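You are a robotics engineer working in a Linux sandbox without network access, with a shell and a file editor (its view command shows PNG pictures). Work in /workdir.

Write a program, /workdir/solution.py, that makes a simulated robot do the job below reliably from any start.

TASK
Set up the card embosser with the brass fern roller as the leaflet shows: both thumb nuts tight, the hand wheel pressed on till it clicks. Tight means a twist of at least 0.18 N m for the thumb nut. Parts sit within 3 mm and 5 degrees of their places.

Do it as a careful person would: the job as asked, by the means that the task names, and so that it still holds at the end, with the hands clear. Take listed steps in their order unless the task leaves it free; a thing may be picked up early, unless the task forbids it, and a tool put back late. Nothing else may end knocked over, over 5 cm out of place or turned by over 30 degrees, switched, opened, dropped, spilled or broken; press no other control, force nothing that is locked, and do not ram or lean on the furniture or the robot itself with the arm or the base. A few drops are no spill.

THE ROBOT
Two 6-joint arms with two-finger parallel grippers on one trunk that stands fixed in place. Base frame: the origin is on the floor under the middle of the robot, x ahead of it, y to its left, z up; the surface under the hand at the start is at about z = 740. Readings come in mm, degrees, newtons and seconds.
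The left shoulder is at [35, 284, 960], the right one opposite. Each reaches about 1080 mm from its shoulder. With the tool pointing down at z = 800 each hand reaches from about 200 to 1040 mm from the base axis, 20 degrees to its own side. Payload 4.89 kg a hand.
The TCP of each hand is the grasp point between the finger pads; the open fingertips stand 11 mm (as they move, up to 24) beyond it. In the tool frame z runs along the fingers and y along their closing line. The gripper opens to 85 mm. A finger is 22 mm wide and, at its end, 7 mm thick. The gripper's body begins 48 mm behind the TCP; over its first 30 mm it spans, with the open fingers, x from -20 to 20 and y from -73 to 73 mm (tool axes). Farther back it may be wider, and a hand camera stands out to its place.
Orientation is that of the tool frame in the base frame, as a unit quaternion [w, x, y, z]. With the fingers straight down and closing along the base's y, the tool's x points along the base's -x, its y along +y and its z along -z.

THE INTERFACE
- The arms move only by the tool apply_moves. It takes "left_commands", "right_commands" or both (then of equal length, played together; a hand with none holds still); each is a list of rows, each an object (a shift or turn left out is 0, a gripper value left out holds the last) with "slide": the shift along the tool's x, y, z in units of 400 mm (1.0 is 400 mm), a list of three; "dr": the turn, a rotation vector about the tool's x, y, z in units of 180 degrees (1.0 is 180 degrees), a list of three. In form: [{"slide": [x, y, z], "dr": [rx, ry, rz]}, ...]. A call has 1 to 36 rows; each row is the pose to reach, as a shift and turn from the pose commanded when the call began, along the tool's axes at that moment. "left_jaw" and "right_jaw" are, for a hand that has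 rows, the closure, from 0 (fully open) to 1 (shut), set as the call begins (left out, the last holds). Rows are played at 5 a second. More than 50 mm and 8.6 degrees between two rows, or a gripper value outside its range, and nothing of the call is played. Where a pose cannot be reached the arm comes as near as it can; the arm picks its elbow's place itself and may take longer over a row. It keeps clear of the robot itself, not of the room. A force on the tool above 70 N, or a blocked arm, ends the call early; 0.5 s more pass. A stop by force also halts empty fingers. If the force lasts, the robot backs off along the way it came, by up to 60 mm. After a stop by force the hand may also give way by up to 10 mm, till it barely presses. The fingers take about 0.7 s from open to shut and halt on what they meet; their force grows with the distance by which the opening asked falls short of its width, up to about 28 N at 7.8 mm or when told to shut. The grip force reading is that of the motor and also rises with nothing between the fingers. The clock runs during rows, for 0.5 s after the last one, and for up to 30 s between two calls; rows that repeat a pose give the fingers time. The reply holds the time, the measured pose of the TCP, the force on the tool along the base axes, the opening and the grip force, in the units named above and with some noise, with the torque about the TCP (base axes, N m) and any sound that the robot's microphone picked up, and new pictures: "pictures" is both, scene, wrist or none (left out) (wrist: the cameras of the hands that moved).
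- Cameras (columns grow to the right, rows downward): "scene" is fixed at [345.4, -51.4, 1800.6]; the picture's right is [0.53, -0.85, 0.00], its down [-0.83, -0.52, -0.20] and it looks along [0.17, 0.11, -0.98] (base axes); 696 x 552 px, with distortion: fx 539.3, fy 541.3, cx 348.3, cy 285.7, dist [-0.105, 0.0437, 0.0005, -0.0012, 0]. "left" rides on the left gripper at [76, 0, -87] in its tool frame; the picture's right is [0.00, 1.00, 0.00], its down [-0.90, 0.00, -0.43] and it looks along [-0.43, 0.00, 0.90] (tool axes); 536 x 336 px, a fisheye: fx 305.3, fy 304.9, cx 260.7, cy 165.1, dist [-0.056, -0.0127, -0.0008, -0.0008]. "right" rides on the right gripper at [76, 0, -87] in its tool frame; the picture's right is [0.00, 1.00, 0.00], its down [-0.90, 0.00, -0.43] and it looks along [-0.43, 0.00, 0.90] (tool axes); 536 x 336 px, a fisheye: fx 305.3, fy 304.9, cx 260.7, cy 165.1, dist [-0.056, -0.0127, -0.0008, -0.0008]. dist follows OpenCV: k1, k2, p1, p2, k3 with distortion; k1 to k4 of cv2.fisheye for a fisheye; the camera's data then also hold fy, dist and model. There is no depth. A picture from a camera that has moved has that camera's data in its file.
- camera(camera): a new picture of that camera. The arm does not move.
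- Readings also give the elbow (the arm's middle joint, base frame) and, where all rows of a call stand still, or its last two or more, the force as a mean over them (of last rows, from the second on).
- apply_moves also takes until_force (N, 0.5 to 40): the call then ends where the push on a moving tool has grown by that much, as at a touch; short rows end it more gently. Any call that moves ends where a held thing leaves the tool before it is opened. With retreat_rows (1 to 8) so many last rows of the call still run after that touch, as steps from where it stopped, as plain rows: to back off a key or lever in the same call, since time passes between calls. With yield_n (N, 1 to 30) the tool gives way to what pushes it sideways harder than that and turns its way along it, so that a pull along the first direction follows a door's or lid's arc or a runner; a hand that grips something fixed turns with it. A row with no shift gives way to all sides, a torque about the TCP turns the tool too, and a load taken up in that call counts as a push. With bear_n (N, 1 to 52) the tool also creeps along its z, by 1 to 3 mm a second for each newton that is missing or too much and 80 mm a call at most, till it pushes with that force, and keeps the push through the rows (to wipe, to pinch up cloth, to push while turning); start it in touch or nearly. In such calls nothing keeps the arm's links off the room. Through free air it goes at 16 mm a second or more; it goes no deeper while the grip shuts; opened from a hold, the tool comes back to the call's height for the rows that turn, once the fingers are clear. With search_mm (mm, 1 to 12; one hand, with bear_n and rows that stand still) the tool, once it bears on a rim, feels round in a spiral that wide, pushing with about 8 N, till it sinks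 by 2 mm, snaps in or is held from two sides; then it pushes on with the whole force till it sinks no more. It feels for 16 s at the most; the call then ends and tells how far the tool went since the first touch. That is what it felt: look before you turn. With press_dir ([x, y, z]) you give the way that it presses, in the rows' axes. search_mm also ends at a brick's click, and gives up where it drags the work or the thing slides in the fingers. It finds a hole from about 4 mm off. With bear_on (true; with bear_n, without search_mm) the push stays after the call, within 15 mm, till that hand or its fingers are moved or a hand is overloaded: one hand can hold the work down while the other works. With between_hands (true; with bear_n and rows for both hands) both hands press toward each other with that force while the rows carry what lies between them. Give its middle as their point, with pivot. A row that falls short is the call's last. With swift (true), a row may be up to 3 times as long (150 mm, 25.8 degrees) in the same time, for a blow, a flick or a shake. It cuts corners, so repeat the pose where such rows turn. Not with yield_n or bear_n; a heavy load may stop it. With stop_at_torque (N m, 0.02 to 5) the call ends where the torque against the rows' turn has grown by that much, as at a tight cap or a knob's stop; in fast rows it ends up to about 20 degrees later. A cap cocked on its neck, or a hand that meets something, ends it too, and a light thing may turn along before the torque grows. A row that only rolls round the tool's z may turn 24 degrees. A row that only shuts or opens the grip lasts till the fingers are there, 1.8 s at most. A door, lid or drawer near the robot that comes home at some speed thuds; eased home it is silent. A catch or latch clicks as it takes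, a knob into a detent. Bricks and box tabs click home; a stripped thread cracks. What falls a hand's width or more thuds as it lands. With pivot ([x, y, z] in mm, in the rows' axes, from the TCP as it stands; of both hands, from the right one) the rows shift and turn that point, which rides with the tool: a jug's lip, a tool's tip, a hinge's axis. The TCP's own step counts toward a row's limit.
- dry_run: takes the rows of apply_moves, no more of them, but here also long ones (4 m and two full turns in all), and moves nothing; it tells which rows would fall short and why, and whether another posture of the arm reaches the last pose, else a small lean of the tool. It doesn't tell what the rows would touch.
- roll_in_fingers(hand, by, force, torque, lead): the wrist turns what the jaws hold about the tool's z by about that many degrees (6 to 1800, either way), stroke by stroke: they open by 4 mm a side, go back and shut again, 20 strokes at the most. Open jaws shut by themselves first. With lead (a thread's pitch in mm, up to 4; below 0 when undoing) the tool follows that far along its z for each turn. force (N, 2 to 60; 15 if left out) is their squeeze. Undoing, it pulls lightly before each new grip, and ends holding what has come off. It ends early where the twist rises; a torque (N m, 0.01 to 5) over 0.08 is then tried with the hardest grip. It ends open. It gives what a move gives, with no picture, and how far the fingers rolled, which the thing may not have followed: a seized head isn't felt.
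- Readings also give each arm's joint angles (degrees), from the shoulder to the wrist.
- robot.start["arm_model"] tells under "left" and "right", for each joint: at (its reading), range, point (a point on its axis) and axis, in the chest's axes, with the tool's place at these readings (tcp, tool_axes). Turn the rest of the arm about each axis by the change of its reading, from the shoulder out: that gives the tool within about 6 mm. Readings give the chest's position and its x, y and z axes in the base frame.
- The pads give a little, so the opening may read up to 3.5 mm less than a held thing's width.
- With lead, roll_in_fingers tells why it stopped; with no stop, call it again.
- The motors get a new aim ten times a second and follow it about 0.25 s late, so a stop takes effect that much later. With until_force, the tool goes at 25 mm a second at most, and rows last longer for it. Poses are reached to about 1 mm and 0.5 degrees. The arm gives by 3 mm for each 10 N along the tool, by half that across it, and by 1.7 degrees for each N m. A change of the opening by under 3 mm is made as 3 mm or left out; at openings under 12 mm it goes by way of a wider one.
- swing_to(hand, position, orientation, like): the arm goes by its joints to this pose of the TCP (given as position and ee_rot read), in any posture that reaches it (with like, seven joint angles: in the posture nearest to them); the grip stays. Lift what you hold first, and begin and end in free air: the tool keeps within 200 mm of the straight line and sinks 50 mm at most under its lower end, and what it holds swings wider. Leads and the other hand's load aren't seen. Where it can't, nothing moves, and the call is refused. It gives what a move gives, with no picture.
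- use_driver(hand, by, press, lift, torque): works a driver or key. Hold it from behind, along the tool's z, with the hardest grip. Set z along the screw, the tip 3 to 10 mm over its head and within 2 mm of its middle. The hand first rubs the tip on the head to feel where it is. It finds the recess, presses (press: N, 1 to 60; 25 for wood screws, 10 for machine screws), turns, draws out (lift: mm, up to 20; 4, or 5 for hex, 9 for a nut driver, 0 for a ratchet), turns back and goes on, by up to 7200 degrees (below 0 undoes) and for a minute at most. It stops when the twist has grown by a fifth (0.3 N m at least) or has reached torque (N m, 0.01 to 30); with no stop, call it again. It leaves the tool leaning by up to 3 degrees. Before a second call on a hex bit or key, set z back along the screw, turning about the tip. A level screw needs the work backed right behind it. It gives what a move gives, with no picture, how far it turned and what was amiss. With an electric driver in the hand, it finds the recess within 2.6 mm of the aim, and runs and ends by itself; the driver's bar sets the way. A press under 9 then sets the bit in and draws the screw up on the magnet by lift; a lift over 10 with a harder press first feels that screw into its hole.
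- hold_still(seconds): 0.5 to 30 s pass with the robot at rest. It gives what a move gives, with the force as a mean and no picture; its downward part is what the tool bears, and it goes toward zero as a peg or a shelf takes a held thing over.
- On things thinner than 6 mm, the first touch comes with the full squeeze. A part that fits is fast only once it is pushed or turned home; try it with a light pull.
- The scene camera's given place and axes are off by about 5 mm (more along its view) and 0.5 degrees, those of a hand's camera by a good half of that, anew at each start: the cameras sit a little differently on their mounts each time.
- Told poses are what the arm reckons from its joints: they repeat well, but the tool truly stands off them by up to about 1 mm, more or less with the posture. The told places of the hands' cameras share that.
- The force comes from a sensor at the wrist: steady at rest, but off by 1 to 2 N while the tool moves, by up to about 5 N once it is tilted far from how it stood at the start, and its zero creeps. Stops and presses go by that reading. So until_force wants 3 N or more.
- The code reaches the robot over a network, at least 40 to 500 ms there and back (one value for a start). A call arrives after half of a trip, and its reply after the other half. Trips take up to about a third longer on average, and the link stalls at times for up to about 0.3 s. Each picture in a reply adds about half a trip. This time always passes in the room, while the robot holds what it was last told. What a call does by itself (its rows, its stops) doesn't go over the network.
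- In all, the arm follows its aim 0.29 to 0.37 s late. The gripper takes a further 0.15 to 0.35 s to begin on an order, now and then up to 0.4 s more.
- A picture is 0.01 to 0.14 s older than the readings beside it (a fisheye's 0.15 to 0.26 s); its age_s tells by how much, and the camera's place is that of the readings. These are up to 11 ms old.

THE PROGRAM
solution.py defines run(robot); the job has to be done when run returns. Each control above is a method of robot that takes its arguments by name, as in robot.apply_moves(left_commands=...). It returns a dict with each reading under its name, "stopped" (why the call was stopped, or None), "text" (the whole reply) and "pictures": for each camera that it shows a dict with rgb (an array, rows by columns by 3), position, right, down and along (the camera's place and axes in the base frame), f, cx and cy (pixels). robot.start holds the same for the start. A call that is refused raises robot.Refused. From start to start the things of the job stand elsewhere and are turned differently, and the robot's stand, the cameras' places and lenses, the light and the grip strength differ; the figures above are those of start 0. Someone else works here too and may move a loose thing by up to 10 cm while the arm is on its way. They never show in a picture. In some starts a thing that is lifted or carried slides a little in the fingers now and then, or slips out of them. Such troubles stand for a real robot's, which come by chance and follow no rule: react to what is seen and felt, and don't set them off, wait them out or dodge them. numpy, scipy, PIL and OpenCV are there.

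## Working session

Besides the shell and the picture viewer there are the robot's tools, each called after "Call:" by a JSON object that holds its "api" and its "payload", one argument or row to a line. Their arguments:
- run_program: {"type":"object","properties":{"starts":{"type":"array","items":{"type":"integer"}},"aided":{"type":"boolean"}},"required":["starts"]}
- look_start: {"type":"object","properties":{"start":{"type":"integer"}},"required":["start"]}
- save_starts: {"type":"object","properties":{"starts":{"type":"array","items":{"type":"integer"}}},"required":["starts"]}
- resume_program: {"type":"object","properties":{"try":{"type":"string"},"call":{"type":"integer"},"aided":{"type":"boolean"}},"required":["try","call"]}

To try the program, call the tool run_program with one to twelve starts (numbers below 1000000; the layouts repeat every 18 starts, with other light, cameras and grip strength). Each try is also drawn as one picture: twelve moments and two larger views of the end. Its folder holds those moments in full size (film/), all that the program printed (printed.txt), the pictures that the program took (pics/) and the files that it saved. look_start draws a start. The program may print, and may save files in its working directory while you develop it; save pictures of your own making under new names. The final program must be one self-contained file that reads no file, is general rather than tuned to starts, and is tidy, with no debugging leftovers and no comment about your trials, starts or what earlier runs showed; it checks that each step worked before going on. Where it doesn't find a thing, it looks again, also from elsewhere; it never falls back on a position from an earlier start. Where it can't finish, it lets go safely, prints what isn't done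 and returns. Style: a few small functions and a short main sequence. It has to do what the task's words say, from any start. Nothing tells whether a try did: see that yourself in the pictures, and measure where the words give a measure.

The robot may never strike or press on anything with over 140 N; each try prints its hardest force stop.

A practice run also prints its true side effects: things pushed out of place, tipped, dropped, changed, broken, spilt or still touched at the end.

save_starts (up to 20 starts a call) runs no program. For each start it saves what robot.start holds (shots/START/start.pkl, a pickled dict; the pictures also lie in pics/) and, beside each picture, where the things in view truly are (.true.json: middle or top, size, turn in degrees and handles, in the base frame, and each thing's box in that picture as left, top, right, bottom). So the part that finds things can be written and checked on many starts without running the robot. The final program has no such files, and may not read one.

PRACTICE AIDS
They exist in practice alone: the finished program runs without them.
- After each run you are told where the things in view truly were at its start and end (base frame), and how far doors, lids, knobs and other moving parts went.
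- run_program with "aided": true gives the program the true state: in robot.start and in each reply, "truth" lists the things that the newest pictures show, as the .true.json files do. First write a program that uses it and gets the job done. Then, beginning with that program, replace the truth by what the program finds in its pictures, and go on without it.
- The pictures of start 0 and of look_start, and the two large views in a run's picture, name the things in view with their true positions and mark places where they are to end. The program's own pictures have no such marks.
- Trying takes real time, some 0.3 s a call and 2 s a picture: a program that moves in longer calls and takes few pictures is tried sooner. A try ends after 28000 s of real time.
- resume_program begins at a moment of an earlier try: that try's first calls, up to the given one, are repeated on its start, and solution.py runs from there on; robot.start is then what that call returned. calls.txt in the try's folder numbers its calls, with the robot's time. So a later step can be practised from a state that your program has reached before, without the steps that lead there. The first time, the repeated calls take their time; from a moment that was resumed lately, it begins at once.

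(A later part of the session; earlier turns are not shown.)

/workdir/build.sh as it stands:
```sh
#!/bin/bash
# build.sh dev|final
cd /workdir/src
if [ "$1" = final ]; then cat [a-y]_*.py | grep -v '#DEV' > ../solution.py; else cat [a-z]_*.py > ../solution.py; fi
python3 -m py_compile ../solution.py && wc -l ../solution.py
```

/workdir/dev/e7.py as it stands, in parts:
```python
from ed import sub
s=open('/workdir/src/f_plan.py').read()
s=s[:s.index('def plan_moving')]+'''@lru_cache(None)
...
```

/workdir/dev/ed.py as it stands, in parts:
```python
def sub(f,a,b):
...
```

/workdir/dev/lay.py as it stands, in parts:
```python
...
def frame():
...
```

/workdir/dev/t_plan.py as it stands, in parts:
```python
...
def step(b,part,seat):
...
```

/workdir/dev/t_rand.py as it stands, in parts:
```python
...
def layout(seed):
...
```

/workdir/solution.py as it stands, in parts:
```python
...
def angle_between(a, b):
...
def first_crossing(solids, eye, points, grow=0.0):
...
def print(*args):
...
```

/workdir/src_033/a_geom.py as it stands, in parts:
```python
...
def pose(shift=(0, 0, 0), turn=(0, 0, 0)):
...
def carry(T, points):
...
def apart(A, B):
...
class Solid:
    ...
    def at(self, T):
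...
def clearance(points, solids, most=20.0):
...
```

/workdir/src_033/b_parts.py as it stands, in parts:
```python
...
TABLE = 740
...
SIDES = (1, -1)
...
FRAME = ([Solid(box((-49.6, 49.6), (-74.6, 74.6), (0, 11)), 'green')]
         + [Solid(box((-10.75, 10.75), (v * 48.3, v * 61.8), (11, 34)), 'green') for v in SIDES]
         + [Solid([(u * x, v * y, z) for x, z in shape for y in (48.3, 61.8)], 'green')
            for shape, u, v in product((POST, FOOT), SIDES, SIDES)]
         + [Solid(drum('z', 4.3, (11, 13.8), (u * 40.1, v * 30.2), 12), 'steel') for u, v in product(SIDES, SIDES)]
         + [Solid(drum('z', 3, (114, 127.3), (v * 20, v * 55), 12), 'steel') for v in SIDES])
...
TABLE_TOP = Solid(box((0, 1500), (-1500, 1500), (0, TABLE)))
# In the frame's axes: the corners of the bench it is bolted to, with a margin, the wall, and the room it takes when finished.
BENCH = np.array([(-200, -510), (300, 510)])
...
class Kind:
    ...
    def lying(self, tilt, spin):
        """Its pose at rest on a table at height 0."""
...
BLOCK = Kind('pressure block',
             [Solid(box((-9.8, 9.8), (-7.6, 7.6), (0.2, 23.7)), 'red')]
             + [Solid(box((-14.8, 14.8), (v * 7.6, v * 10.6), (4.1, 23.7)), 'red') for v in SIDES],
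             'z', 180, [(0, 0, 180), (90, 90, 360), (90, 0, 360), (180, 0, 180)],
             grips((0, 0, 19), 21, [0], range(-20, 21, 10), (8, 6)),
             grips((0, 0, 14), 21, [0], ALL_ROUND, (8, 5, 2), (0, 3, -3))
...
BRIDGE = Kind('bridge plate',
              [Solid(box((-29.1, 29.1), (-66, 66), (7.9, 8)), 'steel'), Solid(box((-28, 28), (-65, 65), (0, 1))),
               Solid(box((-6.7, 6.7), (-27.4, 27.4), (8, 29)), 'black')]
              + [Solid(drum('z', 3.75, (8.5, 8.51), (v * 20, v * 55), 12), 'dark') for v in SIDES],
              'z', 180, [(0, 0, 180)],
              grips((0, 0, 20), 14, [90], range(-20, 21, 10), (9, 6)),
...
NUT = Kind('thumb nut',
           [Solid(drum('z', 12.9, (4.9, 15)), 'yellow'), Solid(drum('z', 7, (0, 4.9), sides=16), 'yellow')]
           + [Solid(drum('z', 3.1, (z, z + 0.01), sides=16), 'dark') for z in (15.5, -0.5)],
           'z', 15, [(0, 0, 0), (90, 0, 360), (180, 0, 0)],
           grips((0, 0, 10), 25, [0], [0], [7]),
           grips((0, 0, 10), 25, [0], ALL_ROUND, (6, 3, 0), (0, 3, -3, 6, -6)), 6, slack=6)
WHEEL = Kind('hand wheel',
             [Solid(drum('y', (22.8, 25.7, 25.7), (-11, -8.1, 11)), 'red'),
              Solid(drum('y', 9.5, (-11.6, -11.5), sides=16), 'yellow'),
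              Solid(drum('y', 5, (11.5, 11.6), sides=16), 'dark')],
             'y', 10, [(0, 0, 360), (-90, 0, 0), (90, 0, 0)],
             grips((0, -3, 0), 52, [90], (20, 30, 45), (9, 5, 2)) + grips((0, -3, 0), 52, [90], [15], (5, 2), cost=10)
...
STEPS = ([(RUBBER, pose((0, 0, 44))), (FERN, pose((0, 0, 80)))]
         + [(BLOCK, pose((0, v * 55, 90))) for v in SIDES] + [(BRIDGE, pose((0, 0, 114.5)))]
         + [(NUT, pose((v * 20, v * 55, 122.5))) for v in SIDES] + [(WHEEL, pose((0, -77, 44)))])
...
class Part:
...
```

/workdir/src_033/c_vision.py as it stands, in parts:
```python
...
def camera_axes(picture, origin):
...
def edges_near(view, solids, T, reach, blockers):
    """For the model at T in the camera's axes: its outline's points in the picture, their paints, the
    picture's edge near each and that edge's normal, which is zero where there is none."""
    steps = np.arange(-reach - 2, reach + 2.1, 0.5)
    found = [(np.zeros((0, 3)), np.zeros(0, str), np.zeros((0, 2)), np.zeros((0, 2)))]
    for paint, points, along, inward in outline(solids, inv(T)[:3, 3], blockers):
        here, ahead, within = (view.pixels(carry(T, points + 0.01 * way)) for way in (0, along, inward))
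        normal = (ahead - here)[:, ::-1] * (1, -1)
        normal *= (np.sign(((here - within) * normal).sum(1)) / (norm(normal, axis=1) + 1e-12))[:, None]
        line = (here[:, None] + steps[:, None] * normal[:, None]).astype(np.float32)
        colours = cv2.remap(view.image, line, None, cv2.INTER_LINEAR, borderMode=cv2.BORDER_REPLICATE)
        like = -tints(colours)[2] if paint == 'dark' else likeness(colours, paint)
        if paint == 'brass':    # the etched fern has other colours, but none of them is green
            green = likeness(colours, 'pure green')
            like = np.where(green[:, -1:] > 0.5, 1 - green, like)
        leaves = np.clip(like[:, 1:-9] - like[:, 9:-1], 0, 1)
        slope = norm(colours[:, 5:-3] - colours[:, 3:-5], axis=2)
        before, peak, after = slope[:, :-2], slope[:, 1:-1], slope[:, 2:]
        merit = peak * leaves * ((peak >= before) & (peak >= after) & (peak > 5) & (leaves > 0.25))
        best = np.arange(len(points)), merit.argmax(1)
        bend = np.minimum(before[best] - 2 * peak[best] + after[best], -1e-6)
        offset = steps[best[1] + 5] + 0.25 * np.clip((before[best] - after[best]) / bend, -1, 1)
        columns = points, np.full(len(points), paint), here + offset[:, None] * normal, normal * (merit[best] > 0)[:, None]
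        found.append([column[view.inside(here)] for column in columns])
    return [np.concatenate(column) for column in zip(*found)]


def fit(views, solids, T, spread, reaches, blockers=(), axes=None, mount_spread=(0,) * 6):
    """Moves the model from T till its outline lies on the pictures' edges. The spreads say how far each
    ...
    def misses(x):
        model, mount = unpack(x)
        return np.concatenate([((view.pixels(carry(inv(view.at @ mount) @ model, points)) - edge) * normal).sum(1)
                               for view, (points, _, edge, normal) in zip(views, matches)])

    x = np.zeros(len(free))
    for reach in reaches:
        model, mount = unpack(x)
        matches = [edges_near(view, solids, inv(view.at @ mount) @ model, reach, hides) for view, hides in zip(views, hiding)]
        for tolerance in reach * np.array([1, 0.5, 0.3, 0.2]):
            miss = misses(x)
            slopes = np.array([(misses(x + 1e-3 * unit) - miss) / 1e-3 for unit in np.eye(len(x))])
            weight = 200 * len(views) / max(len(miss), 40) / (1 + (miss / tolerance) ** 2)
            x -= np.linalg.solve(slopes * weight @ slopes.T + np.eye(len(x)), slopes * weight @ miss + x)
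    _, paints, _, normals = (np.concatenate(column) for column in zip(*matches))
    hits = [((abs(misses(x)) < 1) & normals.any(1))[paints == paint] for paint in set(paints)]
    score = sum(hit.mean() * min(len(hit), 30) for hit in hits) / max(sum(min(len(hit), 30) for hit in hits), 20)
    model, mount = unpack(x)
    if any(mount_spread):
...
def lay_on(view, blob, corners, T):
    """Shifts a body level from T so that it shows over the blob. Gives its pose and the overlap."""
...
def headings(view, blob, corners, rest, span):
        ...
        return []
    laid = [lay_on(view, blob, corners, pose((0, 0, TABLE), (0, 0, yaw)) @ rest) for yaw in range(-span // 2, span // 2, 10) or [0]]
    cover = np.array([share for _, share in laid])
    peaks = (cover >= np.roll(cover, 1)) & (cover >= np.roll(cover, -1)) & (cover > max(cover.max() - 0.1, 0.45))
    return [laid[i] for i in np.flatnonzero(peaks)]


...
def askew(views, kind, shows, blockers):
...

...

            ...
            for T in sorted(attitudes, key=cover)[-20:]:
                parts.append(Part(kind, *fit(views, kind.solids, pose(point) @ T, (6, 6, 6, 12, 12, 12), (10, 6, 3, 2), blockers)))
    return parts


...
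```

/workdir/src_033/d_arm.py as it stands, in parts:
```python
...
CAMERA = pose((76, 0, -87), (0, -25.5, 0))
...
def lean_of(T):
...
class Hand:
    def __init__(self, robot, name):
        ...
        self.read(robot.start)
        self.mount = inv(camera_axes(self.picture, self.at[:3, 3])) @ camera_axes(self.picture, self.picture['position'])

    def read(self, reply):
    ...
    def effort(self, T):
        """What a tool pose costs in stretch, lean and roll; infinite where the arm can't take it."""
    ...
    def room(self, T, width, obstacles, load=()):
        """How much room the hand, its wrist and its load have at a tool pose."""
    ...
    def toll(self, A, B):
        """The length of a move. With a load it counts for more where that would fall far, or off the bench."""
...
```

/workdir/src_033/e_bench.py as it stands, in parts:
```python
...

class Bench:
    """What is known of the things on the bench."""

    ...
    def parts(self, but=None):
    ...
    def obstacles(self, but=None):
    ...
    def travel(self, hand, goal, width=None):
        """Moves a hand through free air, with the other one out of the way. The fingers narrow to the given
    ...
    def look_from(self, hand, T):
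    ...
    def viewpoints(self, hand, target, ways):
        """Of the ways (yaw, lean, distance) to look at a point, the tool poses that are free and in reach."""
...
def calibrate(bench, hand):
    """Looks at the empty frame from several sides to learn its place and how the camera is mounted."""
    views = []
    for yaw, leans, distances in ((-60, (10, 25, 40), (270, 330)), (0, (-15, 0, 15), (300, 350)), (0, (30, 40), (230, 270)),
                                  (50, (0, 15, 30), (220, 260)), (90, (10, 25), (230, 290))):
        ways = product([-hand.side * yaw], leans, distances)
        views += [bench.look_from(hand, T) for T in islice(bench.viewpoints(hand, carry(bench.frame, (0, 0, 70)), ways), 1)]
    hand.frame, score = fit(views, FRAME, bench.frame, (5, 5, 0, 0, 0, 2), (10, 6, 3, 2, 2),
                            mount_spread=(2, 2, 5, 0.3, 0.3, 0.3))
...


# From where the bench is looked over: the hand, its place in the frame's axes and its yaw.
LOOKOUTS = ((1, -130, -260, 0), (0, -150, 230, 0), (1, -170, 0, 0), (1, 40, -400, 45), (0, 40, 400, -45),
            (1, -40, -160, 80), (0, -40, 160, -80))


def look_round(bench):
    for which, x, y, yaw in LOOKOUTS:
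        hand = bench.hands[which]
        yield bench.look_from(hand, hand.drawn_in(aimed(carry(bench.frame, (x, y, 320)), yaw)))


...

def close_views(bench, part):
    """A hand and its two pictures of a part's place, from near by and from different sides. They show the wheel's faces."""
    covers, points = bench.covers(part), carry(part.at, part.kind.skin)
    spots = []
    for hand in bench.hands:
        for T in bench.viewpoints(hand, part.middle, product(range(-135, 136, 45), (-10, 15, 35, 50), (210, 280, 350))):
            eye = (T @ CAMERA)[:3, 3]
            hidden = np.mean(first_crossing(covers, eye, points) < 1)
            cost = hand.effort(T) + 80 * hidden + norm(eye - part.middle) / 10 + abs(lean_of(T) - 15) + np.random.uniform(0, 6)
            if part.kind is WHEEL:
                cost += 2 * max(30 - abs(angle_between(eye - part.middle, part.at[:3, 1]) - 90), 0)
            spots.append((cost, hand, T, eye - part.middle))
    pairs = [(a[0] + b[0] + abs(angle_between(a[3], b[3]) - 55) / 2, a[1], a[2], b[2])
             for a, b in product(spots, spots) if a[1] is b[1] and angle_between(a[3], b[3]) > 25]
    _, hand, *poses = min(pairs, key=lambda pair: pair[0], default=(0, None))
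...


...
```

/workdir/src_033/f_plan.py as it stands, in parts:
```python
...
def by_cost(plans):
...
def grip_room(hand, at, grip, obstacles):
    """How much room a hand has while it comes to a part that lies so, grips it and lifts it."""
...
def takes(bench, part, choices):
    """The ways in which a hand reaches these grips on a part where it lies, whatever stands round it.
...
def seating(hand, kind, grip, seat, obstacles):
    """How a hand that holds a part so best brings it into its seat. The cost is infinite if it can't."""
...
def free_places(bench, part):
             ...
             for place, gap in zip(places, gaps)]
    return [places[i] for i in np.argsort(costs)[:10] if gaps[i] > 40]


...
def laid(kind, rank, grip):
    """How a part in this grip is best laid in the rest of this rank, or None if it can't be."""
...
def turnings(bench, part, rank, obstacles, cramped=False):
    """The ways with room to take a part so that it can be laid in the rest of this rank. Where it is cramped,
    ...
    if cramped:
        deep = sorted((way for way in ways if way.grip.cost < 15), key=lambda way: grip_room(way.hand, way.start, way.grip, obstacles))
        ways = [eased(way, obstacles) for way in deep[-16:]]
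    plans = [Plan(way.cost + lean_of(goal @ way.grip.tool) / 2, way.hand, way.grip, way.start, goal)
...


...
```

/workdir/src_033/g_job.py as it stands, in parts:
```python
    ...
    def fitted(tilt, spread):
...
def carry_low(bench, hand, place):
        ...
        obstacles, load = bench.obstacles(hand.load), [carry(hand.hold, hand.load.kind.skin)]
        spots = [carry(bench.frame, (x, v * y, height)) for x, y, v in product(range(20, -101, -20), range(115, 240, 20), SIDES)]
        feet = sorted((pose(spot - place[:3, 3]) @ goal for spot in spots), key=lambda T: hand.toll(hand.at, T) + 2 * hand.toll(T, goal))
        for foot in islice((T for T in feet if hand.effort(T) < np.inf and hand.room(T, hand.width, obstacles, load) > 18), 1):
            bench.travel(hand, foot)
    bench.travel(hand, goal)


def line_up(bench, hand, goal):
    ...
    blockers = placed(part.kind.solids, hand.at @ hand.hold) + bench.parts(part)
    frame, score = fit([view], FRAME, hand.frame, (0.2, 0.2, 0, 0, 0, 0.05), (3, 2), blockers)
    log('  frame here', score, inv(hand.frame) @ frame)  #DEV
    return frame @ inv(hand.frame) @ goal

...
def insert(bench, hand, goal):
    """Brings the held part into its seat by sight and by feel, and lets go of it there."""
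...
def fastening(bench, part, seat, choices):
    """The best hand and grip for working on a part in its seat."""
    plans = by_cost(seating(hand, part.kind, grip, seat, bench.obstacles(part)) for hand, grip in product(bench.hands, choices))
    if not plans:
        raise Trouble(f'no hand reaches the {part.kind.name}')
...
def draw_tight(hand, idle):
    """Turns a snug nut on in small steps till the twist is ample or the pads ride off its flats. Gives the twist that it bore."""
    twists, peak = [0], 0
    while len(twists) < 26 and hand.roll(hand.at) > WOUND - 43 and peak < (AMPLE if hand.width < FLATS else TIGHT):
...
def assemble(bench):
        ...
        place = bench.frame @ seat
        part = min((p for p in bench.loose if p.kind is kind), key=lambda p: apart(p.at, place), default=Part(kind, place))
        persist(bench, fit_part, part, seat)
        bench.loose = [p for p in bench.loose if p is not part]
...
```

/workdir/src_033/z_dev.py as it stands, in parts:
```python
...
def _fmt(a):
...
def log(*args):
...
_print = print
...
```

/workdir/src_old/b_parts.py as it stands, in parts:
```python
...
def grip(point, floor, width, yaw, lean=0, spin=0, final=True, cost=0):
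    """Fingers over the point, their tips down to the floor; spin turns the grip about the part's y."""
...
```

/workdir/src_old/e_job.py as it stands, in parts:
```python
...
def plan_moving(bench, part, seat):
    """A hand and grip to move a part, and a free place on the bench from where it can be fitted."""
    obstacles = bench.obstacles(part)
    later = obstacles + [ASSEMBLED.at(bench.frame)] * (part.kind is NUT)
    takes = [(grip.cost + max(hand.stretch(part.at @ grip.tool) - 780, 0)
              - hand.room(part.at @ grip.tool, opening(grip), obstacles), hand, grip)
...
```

```bash
cd /workdir/dev; sleep 330; tail -n 12 r1.txt; tail -n 12 r2.txt; cat > t_r2.py <<'E'
from t_rand import *
s=int(sys.argv[1]); b=layout(s); F=inv(b.frame)
S._print(b.frame[:2,3], ' '.join(f"{p.kind.name[:2]}({(F@p.at)[0,3]:.0f},{(F@p.at)[1,3]:.0f},{np.degrees(np.arctan2(p.at[1,0],p.at[0,0])):.0f})" for p in b.loose))
for kind,seat in STEPS:
    part=min((p for p in b.loose if p.kind is kind),key=lambda p:apart(p.at,b.frame@seat))
    S._print(kind.name,*step(b,part,seat),sep='\n   ')
E
python3 t_r2.py 2
```

```text
18 ['th moves 1'] 37s
19 ['th moves 1'] 28s
20 [] 23s
21 ['ha moves 1'] 27s
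22 [] 23s
23 ['ha moves 1'] 29s
24 ['ha moves 1'] 31s
25 ['pr moves 1'] 28s
26 [] 21s
27 [] 26s
28 ['ha moves 1'] 28s
29 ['pr moves 1', 'th moves 1'] 24s
48 [] 39s
49 ['ha moves 1'] 32s
50 ['th moves 1'] 26s
51 [] 27s
52 ['ha moves 1'] 27s
53 [] 24s
54 ['pr moves 1', 'ha moves 1'] 31s
55 [] 23s
56 ['th moves 1'] 25s
57 ['ha moves 1'] 27s
58 [] 27s
59 [] 23s
[835. -25.] fe(-63,279,12) ru(-134,264,12) ha(90,-314,-166) br(-76,-376,14) pr(178,-194,-9) pr(177,-376,162) th(-138,-250,-26) th(158,-432,107)
rubber roller
   fit l v2 c58/0 room16 lean0>10 rows20 high7 from[-80  27 125] minx-80 x-126 z178 2.9s
fern roller
   fit l v2 c61/0 room16 lean0>10 rows17 high12 from[-20 155 105] minx-20 x-52 z178 2.7s
pressure block
   MOVE r v2 c132/17 room8 lean60>60 rows10 high0 from minx0 x-20 z79 1.4s<-20.0 -180.0 -1.2 | 0.0 0.0 150.0>
   fit r v2 c64/0 room20 lean10>10 rows23 high7 from[-60 195  80] minx-60 x-110 z127 1.9s
pressure block
   fit r v2 c76/0 room15 lean10>10 rows17 high6 from[  20 -115   90] minx-0 x-0 z140 1.7s
bridge plate
   fit r v2 c60/0 room20 lean0>0 rows34 high12 from[  20 -175   73] minx0 x-72 z180 2.7s
thumb nut
   MOVE r v2 c74/15 room20 lean30>60 rows23 high0 from minx0 x-135 z38 7.9s<-60.0 -180.0 11.9 | 90.7 52.4 -90.7>
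   MOVE r v2 c31/6 room20 lean0>0 rows9 high0 from minx0 x-60 z50 5.1s<-60.0 -180.0 11.9 | -0.0 -90.0 -0.0>
   MOVE r v2 c27/6 room20 lean0>0 rows2 high0 from minx0 x-60 z37 4.5s<-60.0 -180.0 11.9 | -0.0 -90.0 -0.0>
   MOVE r v2 c27/6 room20 lean0>0 rows2 high0 from minx0 x-60 z37 4.4s<-60.0 -180.0 11.9 | -0.0 -90.0 -0.0>
   MOVE r v2 c27/6 room20 lean0>0 rows2 high0 from minx0 x-60 z37 4.6s<-60.0 -180.0 11.9 | -0.0 -90.0 -0.0>
   MOVE r v2 c27/6 room20 lean0>0 rows2 high0 from minx0 x-60 z37 4.4s<-60.0 -180.0 11.9 | -0.0 -90.0 -0.0>
   fasten l roll137 lean0 st794
thumb nut
   MOVE r v2 c47/6 room20 lean15>15 rows10 high0 from minx0 x-60 z39 1.5s<-60.0 -300.0 -0.5 | 0.0 0.0 0.0>
   fit r v2 c65/3 room20 lean0>0 rows26 high8 from[   0 -215   80] minx-20 x-56 z140 1.9s
   fasten r roll105 lean0 st738
hand wheel
   fit r v2 c88/0 room8 lean20>22 rows32 high0 from minx0 x-0 z70 1.4s
   fasten r roll92 lean36 st642
```

```bash
cd /workdir; python3 - <<'E'
import sys; sys.path.insert(0,'dev')
from ed import sub
sub('f_plan.py',"np.argsort(costs)[:10] if","np.argsort(costs) if")
E
./build.sh dev; cd dev; python3 t_r2.py 2 | tail -12
cat > t_rand2.py <<'E'
# parts that have fallen into a random rest at a random place just before their step
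from t_rand import *
for s in range(int(sys.argv[1]),int(sys.argv[2])):
    b=layout(s); F=pose((*b.frame[:2,3],740)); r=np.random.default_rng(s+999); u=r.uniform; t0=time.time(); msgs=[]
    for kind,seat in STEPS:
        part=min((p for p in b.loose if p.kind is kind),key=lambda p:apart(p.at,b.frame@seat))
        if kind in (BLOCK,NUT,BRIDGE,WHEEL):
            rank=r.integers(len(kind.rests))
            while True:
                T=F@pose((u(-165,120),u(-440,250),0),(0,0,u(0,360)))@kind.lying(*kind.rests[rank][:2])
                if clearance(carry(T,kind.skin),[x for x in b.obstacles(part) if x is not TABLE_TOP],60)>3 and carry(inv(F)@T,kind.corners)[:,0].min()>-185: break
            part.at=T; where=(inv(F)@T)[:2,3].round(); t1=time.time()
            try:
                o=step(b,part,seat); m=sum('MOVE' in x for x in o)
                msgs.append(f'{kind.name[:2]}{rank}:{m}'+(f'({time.time()-t1:.0f}s)' if time.time()-t1>20 else '')+(f' LOOP {where}' if m>3 else ''))
                if any(' v0 ' in x for x in o): msgs.append(f'{kind.name} NOVIEW')
                continue
            except (Trouble,AssertionError) as e:
                msgs.append(f'{kind.name}{rank} {where} TROUBLE {e}')
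                for h in b.hands: h.load=None; h.at=h.home
        part.at=b.frame@seat; b.loose.remove(part); b.fitted.append(part)
    S._print(s, b.frame[:2,3], ' '.join(msgs), f'{time.time()-t0:.0f}s',flush=True)
E
export OMP_NUM_THREADS=1 OPENBLAS_NUM_THREADS=1
(timeout 3000 python3 t_rand2.py 0 25 > r1.txt 2>&1 &) ; (timeout 3000 python3 t_rand2.py 30 55 > r2.txt 2>&1 &); sleep 500; cat r1.txt r2.txt
```

```text
1520 ../solution.py
   fit r v2 c60/0 room20 lean0>0 rows34 high12 from[  20 -175   73] minx0 x-72 z180 2.6s
thumb nut
   MOVE r v2 c24/6 room20 lean0>0 rows3 high0 from minx0 x-134 z32 3.7s<-130.0 -180.0 -0.5 | 0.0 0.0 0.0>
   fit l v2 c85/3 room20 lean0>0 rows36 high15 from[-93  73  70] minx-93 x-130 z140 2.2s
   fasten l roll137 lean0 st794
thumb nut
   MOVE r v2 c47/6 room20 lean15>15 rows12 high0 from minx0 x-60 z39 1.4s<-60.0 -180.0 -0.5 | 0.0 0.0 0.0>
   fit r v2 c66/3 room20 lean0>0 rows26 high8 from[   0 -215   80] minx-20 x-56 z140 1.7s
   fasten r roll105 lean0 st738
hand wheel
   fit r v2 c88/0 room8 lean20>22 rows32 high0 from minx0 x-0 z70 1.2s
   fasten r roll92 lean36 st642
0 [835.  75.] pr3:2 pr3:2 br0:0 th0:1 th1:1 ha2:1 32s
1 [735.  75.] pr0:0 pr2:2 br0:0 th0:0 th2:2 ha0:0 33s
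2 [835. -25.] pr3:2 pr2:2 br0:0 th0:1 thumb nut1 [-134.  174.] TROUBLE no hand can take the thumb nut where it lies ha0:0 33s
3 [835. -75.] pr2:1 pr1:2 br0:0 th0:0 th0:0 ha2:1 27s
4 [785. 155.] pr1:1 pr0:0 br0:0 th1:1 th2:2 ha1:0 29s
5 [785. 125.] pr2:1 pr0:0 br0:0 th1:1 th1:1 ha1:0 27s
6 [735.  75.] pr1:1 pr0:1 br0:0 th0:0 th0:0 ha1:0 27s
7 [835.  75.] pr2:2 pr1:2 br0:0 th2:2 th2:2 ha0:0 33s
8 [785. -25.] pr0:1(23s) pr0:0 br0:0 th2:2 th2:2 ha1:0 49s
9 [735. 155.] pr1:1 pr0:0 br0:0 th1:1 th0:0 ha2:1 29s
10 [835. 155.] pressure block2 [ -72. -406.] TROUBLE no hand can take the pressure block where it lies pr0:0 br0:1 th2:2 th2:2 ha0:0 27s
11 [685. -75.] pr2:2 pr0:0 br0:0 th1:1 th2:2 ha0:0 28s
12 [785. -25.] pr1:1 pr1:2 br0:0 th1:1 th0:0 ha0:0 37s
13 [835. 155.] pr2:1 pr1:2 br0:1 th0:1 th1:2 ha1:0 30s
14 [685. 125.] pr0:0 pr3:2 br0:0 th0:0 th2:2 ha0:0 32s
30 [685. -25.] pr2:2 pr3:2 br0:0 th1:1 th2:2 ha1:0 40s
31 [785. 155.] pr1:1 pr0:0 br0:0 th1:2 th1:2 ha2:1 29s
32 [835. -75.] pr3:2 pr2:2 br0:0 th1:1 th2:2 ha1:0 30s
33 [835.  25.] pr1:1 pr3:2 br0:0 th0:1 th2:2 ha0:0 31s
34 [685. -75.] pr2:1 pr3:2 br0:0 th1:1 th0:0 ha1:0 28s
35 [685.  25.] pr2:1 pr3:2 br0:0 th2:2 th1:1 ha0:0 34s
36 [735. -25.] pr0:0 pr1:1 br0:0 th1:1 th1:1 ha2:1 26s
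37 [685. 125.] pr1:2(29s) pr1:1 br0:0 th0:0 th0:0 ha2:1 51s
38 [685.  25.] pr1:2(26s) pr1:2 br0:0 th1:1 th2:2 ha1:0 58s
39 [835.  75.] pr1:2 pr1:2 br0:0 th0:1 th0:0 ha0:0 26s
40 [785. 125.] pr2:2 pressure block3 [-70. -12.] TROUBLE no hand can take the pressure block where it lies br0:0 th1:2 th2:2 ha2:1 41s
41 [785. 155.] pr1:1 pr3:2 br0:0 th2:2 th1:2 ha2:1 33s
42 [685. 125.] pr3:2 pr3:2 br0:0 th0:0 th2:2 ha1:0 32s
43 [785.  75.] pr3:2 pr1:1 br0:0 th1:2 th2:2 ha0:0 34s
```

```bash
cd /workdir/dev; sleep 240; tail -n 10 r1.txt; tail -n 11 r2.txt; cat > t_r3.py <<'E'
from t_rand import *
for s,idx in eval(sys.argv[1]):
    b=layout(s); F=pose((*b.frame[:2,3],740)); r=np.random.default_rng(s+999); u=r.uniform
    for i,(kind,seat) in enumerate(STEPS):
        part=min((p for p in b.loose if p.kind is kind),key=lambda p:apart(p.at,b.frame@seat))
        if kind in (BLOCK,NUT,BRIDGE,WHEEL):
            rank=r.integers(len(kind.rests))
            while True:
                T=F@pose((u(-165,120),u(-440,250),0),(0,0,u(0,360)))@kind.lying(*kind.rests[rank][:2])
                if clearance(carry(T,kind.skin),[x for x in b.obstacles(part) if x is not TABLE_TOP],60)>3 and carry(inv(F)@T,kind.corners)[:,0].min()>-185: break
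            part.at=T
            if i==idx:
                obs=b.obstacles(part)
                S._print(s,kind.name,rank,S._fmt(inv(F)@T),'gap',clearance(carry(T,kind.skin),[x for x in obs if x is not TABLE_TOP],100), [(p.kind.name,(inv(F)@p.at)[:2,3].round()) for p in b.loose])
                for k in range(len(kind.rests)):
                    for cr in (0,1):
                        ts=list(islice(turnings(b,part,k,obs,cr),12)); S._print('  rank',k,cr,len(ts),[(t.hand.name,round(t.cost)) for t in by_cost(ts)[:4]])
                ways=takes(b,part,kind.moving); S._print('  rooms',sorted((round(grip_room(w.hand,w.start,w.grip,obs),1) for w in ways),reverse=True)[:8])
                try: S._print(*step(b,part,seat),sep='\n')
                except Trouble as e: S._print('TROUBLE',e,S._fmt(inv(F)@part.at))
                break
        part.at=b.frame@seat; b.loose.remove(part); b.fitted.append(part)
E
python3 t_r3.py '[(2,6),(10,2),(40,3)]'
```

```text
13 [835. 155.] pr2:1 pr1:2 br0:1 th0:1 th1:2 ha1:0 30s
14 [685. 125.] pr0:0 pr3:2 br0:0 th0:0 th2:2 ha0:0 32s
15 [835. 125.] pr2:2 pr1:2 br0:0 th2:2 th1:2 ha2:1 35s
16 [785.  75.] pr2:1 pr1:2 br0:0 th1:1 th2:2 ha2:1 33s
17 [785. 155.] pr2:1 pr0:1 br0:0 th1:1 th1:2 ha2:1 33s
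18 [835.  25.] pr3:2 pr3:2 br0:0 th2:2 th0:0 ha1:0 30s
19 [785.  25.] pr3:2 pressure block2 [   6. -106.] TROUBLE no hand can take the pressure block where it lies br0:0 th1:1 th2:2 ha1:0 34s
20 [835. -25.] pr1:2 pr0:0 br0:0 th1:2 th2:2 ha1:0 33s
21 [735. 125.] pr3:2 pr2:1 br0:0 th1:2 th0:0 ha2:1 33s
22 [835.  25.] pr0:0 pr1:1 br0:0 th1:1 th2:2 ha2:1 28s
42 [685. 125.] pr3:2 pr3:2 br0:0 th0:0 th2:2 ha1:0 32s
43 [785.  75.] pr3:2 pr1:1 br0:0 th1:2 th2:2 ha0:0 34s
44 [785. -75.] pr2:1 pr0:0 br0:0 th2:2 th0:0 ha1:0 26s
45 [835.  75.] pr1:1 pr0:1 br0:0 th1:1 th0:0 ha1:0 24s
46 [785. 155.] pr2:1 pr3:2 br0:0 th0:1 th1:2 ha2:1 32s
47 [685. 125.] pr0:0 pr0:0 br0:0 th0:0 th0:0 ha1:0 23s
48 [685.  25.] pr0:0 pr2:2 br0:0 th0:0 th1:1 ha1:0 29s
49 [685.  25.] pr2:1 pr2:1 br0:0 th0:0 th1:2 ha0:0 31s
50 [835. 125.] pr3:2 pr1:1 br0:0 th1:1 th0:1 ha0:0 28s
51 [735. 155.] pr1:1 pr1:1 br0:0 th0:0 th0:0 ha1:0 24s
52 [835.  75.] pr0:0 pr3:2 br0:0 th1:1 th0:0 ha1:0 24s
2 thumb nut 1 <-134.1 173.6 12.9 | 40.4 102.0 102.0> gap 5.574166593338397 [('hand wheel', array([  90., -314.])), ('thumb nut', array([-134.,  174.]))]
  rank 0 0 0 []
  rank 0 1 0 []
  rank 1 0 0 []
  rank 1 1 0 []
  rank 2 0 0 []
  rank 2 1 0 []
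  rooms [np.float64(-1.9), np.float64(-3.4), np.float64(-3.4), np.float64(-3.4), np.float64(-3.7), np.float64(-3.7), np.float64(-3.7), np.float64(-4.5)]
TROUBLE no hand can take the thumb nut where it lies <-134.1 173.6 12.9 | 40.4 102.0 102.0>
10 pressure block 2 <-71.8 -405.6 10.6 | 63.6 77.5 77.5> gap 4.899999999999977 [('hand wheel', array([ 206., -372.])), ('bridge plate', array([-100., -352.])), ('pressure block', array([ -72., -406.])), ('pressure block', array([  25., -267.])), ('thumb nut', array([-128.,   83.])), ('thumb nut', array([ -86., -248.]))]
  rank 0 0 0 []
  rank 0 1 0 []
  rank 1 0 0 []
  rank 1 1 0 []
  rank 2 0 0 []
  rank 2 1 0 []
  rank 3 0 0 []
  rank 3 1 0 []
  rooms [np.float64(0.9), np.float64(0.9), np.float64(0.9), np.float64(0.7), np.float64(0.7), np.float64(0.7), np.float64(0.6), np.float64(0.6)]
TROUBLE no hand can take the pressure block where it lies <-71.8 -405.6 10.6 | 63.6 77.5 77.5>
40 pressure block 3 <-70.4 -11.8 23.7 | 163.9 74.4 0.0> gap 3.0330395434461934 [('hand wheel', array([  70., -336.])), ('bridge plate', array([-104., -203.])), ('pressure block', array([-70., -12.])), ('thumb nut', array([-101., -375.])), ('thumb nut', array([ 223., -271.]))]
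  rank 0 0 0 []
  rank 0 1 0 []
  rank 1 0 0 []
  rank 1 1 0 []
  rank 2 0 0 []
  rank 2 1 0 []
  rank 3 0 0 []
  rank 3 1 0 []
  rooms [np.float64(1.3), np.float64(1.3), np.float64(1.3), np.float64(1.3), np.float64(1.2), np.float64(1.1), np.float64(1.1), np.float64(1.1)]
TROUBLE no hand can take the pressure block where it lies <-70.4 -11.8 23.7 | 163.9 74.4 0.0>
```

```bash
cd /workdir; cat dev/stat_slip.py; python3 dev/stat_slip.py | tail -50
```

```text
import glob,re,sys
for d in sorted(glob.glob('/workdir/runs/0[3-9]*_start*')):
    try: L=open(d+'/log.txt').read().split('\n')
    except: continue
    if d[14:17] in('027',): continue
    fr=[l for l in L if 'calibrated right' in l]
    if not fr: continue
    F=[float(v) for v in re.search(r'<([^|]*)',fr[0]).group(1).split()]
    for i,l in enumerate(L):
        if 'slipped out' in l:
            take=[x for x in L[:i] if ' take ' in x and 'tool' in x][-1]
            t=[float(v) for v in re.search(r'tool <([^|]*)',take).group(1).split()]
            rec=[x for x in L[i:] if 'recognise' in x and '((' in x][:1]
            row=re.search(r'row (\d+)',L[i-1]); 
            g=[x for x in L[:i] if 'gripped' in x][-1].split()
            p=[float(v) for v in re.search(r'\(\([\d.]+, <([^>]*)>',rec[0]).group(1).replace('|','').split()] if rec else [0]*6
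            print(d[14:],l.split('the ')[1][:10],'dt',int(l.split()[0])-int(g[0]),'from',[round(a-b) for a,b in zip(t[:2],F)],'to',[round(a-b) for a,b in zip(p[:3],F)],[round(a) for a in p[3:]])
031_start160 bridge pla dt 4 from [68, -335] to [65, -323, 0] [0, 0, 10]
031_start160 bridge pla dt 2 from [65, -323] to [64, -323, 0] [0, 0, 11]
031_start165 bridge pla dt 2 from [-97, -161] to [-97, -160, 0] [0, 0, -63]
031_start167 pressure b dt 5 from [-51, -197] to [-836, 74, -740] [0, 0, 0]
031_start168 thumb nut  dt 4 from [-59, 94] to [-71, 82, 0] [0, 0, 0]
031_start168 thumb nut  dt 4 from [31, -333] to [-30, -231, 0] [0, 0, 0]
032_start131 pressure b dt 7 from [-50, -197] to [-142, -64, 24] [179, 18, 0]
032_start167 pressure b dt 4 from [-50, -197] to [-4, -149, 0] [0, 0, 4]
032_start167 thumb nut  dt 9 from [-135, -99] to [-101, -1, 13] [45, -98, -98]
032_start176 thumb nut  dt 7 from [-124, 21] to [-64, 125, 0] [0, 0, 0]
032_start176 thumb nut  dt 6 from [-65, 125] to [-46, 134, 0] [0, 0, 0]
033_start183 bridge pla dt 2 from [-97, -160] to [-97, -160, 0] [0, 0, -63]
033_start183 thumb nut  dt 7 from [-121, 10] to [-87, 127, 0] [0, 0, 0]
033_start189 thumb nut  dt 6 from [-129, -16] to [-112, 39, 0] [0, 0, 0]
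033_start189 thumb nut  dt 2 from [-112, 39] to [-115, 34, 0] [0, 0, 0]
```

```bash
cd /workdir; pkill -f t_rand; grep -hE 'TROUBLE|LOOP|NOVIEW' dev/r1.txt dev/r2.txt | wc -l; cat dev/r1.txt dev/r2.txt | wc -l; ./build.sh final; awk 'length>120{print FILENAME": "FNR": "length}' src/[a-g]*.py | while read l; do f=$(echo $l | cut -d: -f1); n=$(echo $l | cut -d: -f2); s=$(sed -n "${n// /}p" $f); case "$s" in *'#DEV'*) ;; *) echo "$l";; esac; done; python3 -m pyflakes solution.py; python3 -m pycodestyle --version; python3 -m pylint --version
```

```text
4
50
1395 ../solution.py
src/b_parts.py: 21: 126
src/c_vision.py: 128: 123
src/c_vision.py: 155: 126
src/c_vision.py: 203: 132
src/c_vision.py: 244: 131
src/d_arm.py: 44: 121
src/e_bench.py: 95: 124
src/e_bench.py: 98: 124
src/e_bench.py: 132: 124
src/e_bench.py: 139: 127
src/f_plan.py: 133: 135
src/g_job.py: 97: 129
src/g_job.py: 98: 137
src/g_job.py: 99: 127
src/g_job.py: 166: 128
src/g_job.py: 173: 130
src/g_job.py: 302: 123
python3.13: No module named pyflakes
python3.13: No module named pycodestyle
python3.13: No module named pylint
```

```bash
cd /workdir; python3 - <<'E'
import sys; sys.path.insert(0,'dev')
from ed import sub
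sub('b_parts.py',"# In the frame's axes: the corners of the bench it is bolted to, with a margin, the wall, and the room it takes when finished.",
 "# In the frame's axes: the corners of the bench (with a margin), the wall, and the room the finished embosser takes.")
sub('c_vision.py',"""        columns = points, np.full(len(points), paint), here + offset[:, None] * normal, normal * (merit[best] > 0)[:, None]
""","""        edge = here + offset[:, None] * normal
        columns = points, np.full(len(points), paint), edge, normal * (merit[best] > 0)[:, None]
""")
sub('c_vision.py',"""        matches = [edges_near(view, solids, inv(view.at @ mount) @ model, reach, hides) for view, hides in zip(views, hiding)]
""","""        matches = [edges_near(view, solids, inv(view.at @ mount) @ model, reach, hides)
                   for view, hides in zip(views, hiding)]
""")
sub('c_vision.py',"""    laid = [lay_on(view, blob, corners, pose((0, 0, TABLE), (0, 0, yaw)) @ rest) for yaw in range(-span // 2, span // 2, 10) or [0]]
    cover = np.array([share for _, share in laid])
""","""    yaws = range(-span // 2, span // 2, 10) or [0]
    tried = [lay_on(view, blob, corners, pose((0, 0, TABLE), (0, 0, yaw)) @ rest) for yaw in yaws]
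    cover = np.array([share for _, share in tried])
""")
sub('c_vision.py',"return [laid[i] for i in np.flatnonzero(peaks)]","return [tried[i] for i in np.flatnonzero(peaks)]")
sub('c_vision.py',"""                parts.append(Part(kind, *fit(views, kind.solids, pose(point) @ T, (6, 6, 6, 12, 12, 12), (10, 6, 3, 2), blockers)))
""","""                at, score = fit(views, kind.solids, pose(point) @ T, (6, 6, 6, 12, 12, 12), (10, 6, 3, 2), blockers)
                parts.append(Part(kind, at, score))
""")
sub('d_arm.py',"""        self.mount = inv(camera_axes(self.picture, self.at[:3, 3])) @ camera_axes(self.picture, self.picture['position'])
""","""        tcp, eye = self.at[:3, 3], self.picture['position']
        self.mount = inv(camera_axes(self.picture, tcp)) @ camera_axes(self.picture, eye)
""")
sub('e_bench.py',"""    views = []
    for yaw, leans, distances in ((-60, (10, 25, 40), (270, 330)), (0, (-15, 0, 15), (300, 350)), (0, (30, 40), (230, 270)),
                                  (50, (0, 15, 30), (220, 260)), (90, (10, 25), (230, 290))):
        ways = product([-hand.side * yaw], leans, distances)
        views += [bench.look_from(hand, T) for T in islice(bench.viewpoints(hand, carry(bench.frame, (0, 0, 70)), ways), 1)]
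""","""    views, target = [], carry(bench.frame, (0, 0, 70))
    for yaw, leans, distances in FRAME_VIEWS:
        poses = bench.viewpoints(hand, target, product([-hand.side * yaw], leans, distances))
        views += [bench.look_from(hand, T) for T in islice(poses, 1)]
""")
sub('e_bench.py',"""# From where the bench is looked over: the hand, its place in the frame's axes and its yaw.
LOOKOUTS = ((1, -130, -260, 0), (0, -150, 230, 0), (1, -170, 0, 0), (1, 40, -400, 45), (0, 40, 400, -45),
            (1, -40, -160, 80), (0, -40, 160, -80))


""","")
sub('e_bench.py',"""class Bench:
""","""# From where the bench is looked over: the hand, its place in the frame's axes and its yaw.
LOOKOUTS = ((1, -130, -260, 0), (0, -150, 230, 0), (1, -170, 0, 0), (1, 40, -400, 45), (0, 40, 400, -45),
            (1, -40, -160, 80), (0, -40, 160, -80))
# From where the frame is measured: a yaw, with the leans and distances to choose from.
FRAME_VIEWS = ((-60, (10, 25, 40), (270, 330)), (0, (-15, 0, 15), (300, 350)), (0, (30, 40), (230, 270)),
               (50, (0, 15, 30), (220, 260)), (90, (10, 25), (230, 290)))


class Bench:
""")
sub('e_bench.py',"""def close_views(bench, part):
    \"\"\"A hand and its two pictures of a part's place, from near by and from different sides. They show the wheel's faces.\"\"\"
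    covers, points = bench.covers(part), carry(part.at, part.kind.skin)
    spots = []
    for hand in bench.hands:
        for T in bench.viewpoints(hand, part.middle, product(range(-135, 136, 45), (-10, 15, 35, 50), (210, 280, 350))):
            eye = (T @ CAMERA)[:3, 3]
            hidden = np.mean(first_crossing(covers, eye, points) < 1)
            cost = hand.effort(T) + 80 * hidden + norm(eye - part.middle) / 10 + abs(lean_of(T) - 15) + np.random.uniform(0, 6)
            if part.kind is WHEEL:
                cost += 2 * max(30 - abs(angle_between(eye - part.middle, part.at[:3, 1]) - 90), 0)
            spots.append((cost, hand, T, eye - part.middle))
""","""def close_views(bench, part):
    \"\"\"A hand and its two pictures of a part's place, from near by and from different sides. Chance has a share
    in the choice, so that a second look is seldom from where the first was.\"\"\"
    covers, points = bench.covers(part), carry(part.at, part.kind.skin)
    ways, spots = list(product(range(-135, 136, 45), (-10, 15, 35, 50), (210, 280, 350))), []
    for hand in bench.hands:
        for T in bench.viewpoints(hand, part.middle, ways):
            eye = (T @ CAMERA)[:3, 3]
            sight, hidden = eye - part.middle, np.mean(first_crossing(covers, eye, points) < 1)
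            cost = hand.effort(T) + 80 * hidden + norm(sight) / 10 + abs(lean_of(T) - 15) + np.random.uniform(0, 6)
            if part.kind is WHEEL:      # only its faces tell which way round it is
                cost += 2 * max(30 - abs(angle_between(sight, part.at[:3, 1]) - 90), 0)
            spots.append((cost, hand, T, sight))
""")
sub('f_plan.py',"""        deep = sorted((way for way in ways if way.grip.cost < 15), key=lambda way: grip_room(way.hand, way.start, way.grip, obstacles))
""","""        deep = [way for way in ways if way.grip.cost < 15]
        deep.sort(key=lambda way: grip_room(way.hand, way.start, way.grip, obstacles))
""")
sub('g_job.py',"""        spots = [carry(bench.frame, (x, v * y, height)) for x, y, v in product(range(20, -101, -20), range(115, 240, 20), SIDES)]
        feet = sorted((pose(spot - place[:3, 3]) @ goal for spot in spots), key=lambda T: hand.toll(hand.at, T) + 2 * hand.toll(T, goal))
        for foot in islice((T for T in feet if hand.effort(T) < np.inf and hand.room(T, hand.width, obstacles, load) > 18), 1):
            bench.travel(hand, foot)
""","""        beside = [pose(carry(bench.frame, (x, v * y, height)) - place[:3, 3]) @ goal
                  for x, y, v in product(range(20, -101, -20), range(115, 240, 20), SIDES)]
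        for T in sorted(beside, key=lambda T: hand.toll(hand.at, T) + 2 * hand.toll(T, goal)):
            if hand.effort(T) < np.inf and hand.room(T, hand.width, obstacles, load) > 18:
                bench.travel(hand, T)
                break
""")
sub('g_job.py',"""    plans = by_cost(seating(hand, part.kind, grip, seat, bench.obstacles(part)) for hand, grip in product(bench.hands, choices))
""","""    obstacles = bench.obstacles(part)
    plans = by_cost(seating(hand, part.kind, grip, seat, obstacles) for hand, grip in product(bench.hands, choices))
""")
sub('g_job.py',"""    \"\"\"Turns a snug nut on in small steps till the twist is ample or the pads ride off its flats. Gives the twist that it bore.\"\"\"
""","""    \"\"\"Turns a snug nut on in small steps till the twist is ample, or is enough and the pads begin to ride off
    its flats. Gives the twist that it bore.\"\"\"
""")
sub('g_job.py',"""        part = min((p for p in bench.loose if p.kind is kind), key=lambda p: apart(p.at, place), default=Part(kind, place))
""","""        known = [p for p in bench.loose if p.kind is kind]
        part = min(known, key=lambda p: apart(p.at, place), default=Part(kind, place))
""")
E
./build.sh final; awk 'length>120' solution.py | wc -l
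python3 - <<'E'
import ast,re
src=open('/workdir/solution.py').read(); t=ast.parse(src)
names=[n.id for n in ast.walk(t) if isinstance(n,ast.Name) and isinstance(n.ctx,ast.Load)]+[n.attr for n in ast.walk(t) if isinstance(n,ast.Attribute) and isinstance(n.ctx,ast.Load)]
for n in ast.walk(t):
    if isinstance(n,(ast.FunctionDef,ast.ClassDef)) and n.name not in names: print('unused def',n.name)
    if isinstance(n,ast.alias) and (n.asname or n.name) not in names: print('unused import',n.name)
    if isinstance(n,ast.Name) and isinstance(n.ctx,ast.Store) and n.id not in names: print('unused',n.id,n.lineno)
    if isinstance(n,ast.Attribute) and isinstance(n.ctx,ast.Store) and n.attr not in names: print('unused attr',n.attr)
for f in ast.walk(t):
    if isinstance(f,ast.FunctionDef):
        loads={n.id for n in ast.walk(f) if isinstance(n,ast.Name) and isinstance(n.ctx,ast.Load)}
        for n in ast.walk(f):
            if isinstance(n,ast.Name) and isinstance(n.ctx,ast.Store) and n.id not in loads and n.id!='_': print('local unused',f.name,n.id)
        for a in f.args.args:
            if a.arg not in loads and a.arg!='self': print('arg unused',f.name,a.arg)
        if f.end_lineno-f.lineno>28: print('long',f.name,f.end_lineno-f.lineno)
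E
```

```text
1409 ../solution.py
0
unused def run
unused def __init__
unused def __init__
unused def __init__
unused def __init__
unused _ 908
unused _ 1134
unused _ 1281
unused _ 1328
unused _ 324
unused _ 468
unused _ 468
unused _ 665
unused _ 719
unused _ 876
unused _ 673
unused _ 512
unused _ 687
unused _ 813
unused _ 850
unused _ 456
unused _ 976
unused _ 1406
long fit 35
local unused line_up score
```

```bash
cd /workdir; python3 - <<'E'
import sys; sys.path.insert(0,'dev')
from ed import sub
sub('g_job.py',"""    frame, score = fit([view], FRAME, hand.frame, (0.2, 0.2, 0, 0, 0, 0.05), (3, 2), blockers)
    log('  frame here', score, inv(hand.frame) @ frame)  #DEV""","""    frame, _ = fit([view], FRAME, hand.frame, (0.2, 0.2, 0, 0, 0, 0.05), (3, 2), blockers)
    log('  frame here', _, inv(hand.frame) @ frame)  #DEV""")
E
./build.sh dev; cp -r src src_034
```

```text
1534 ../solution.py
```

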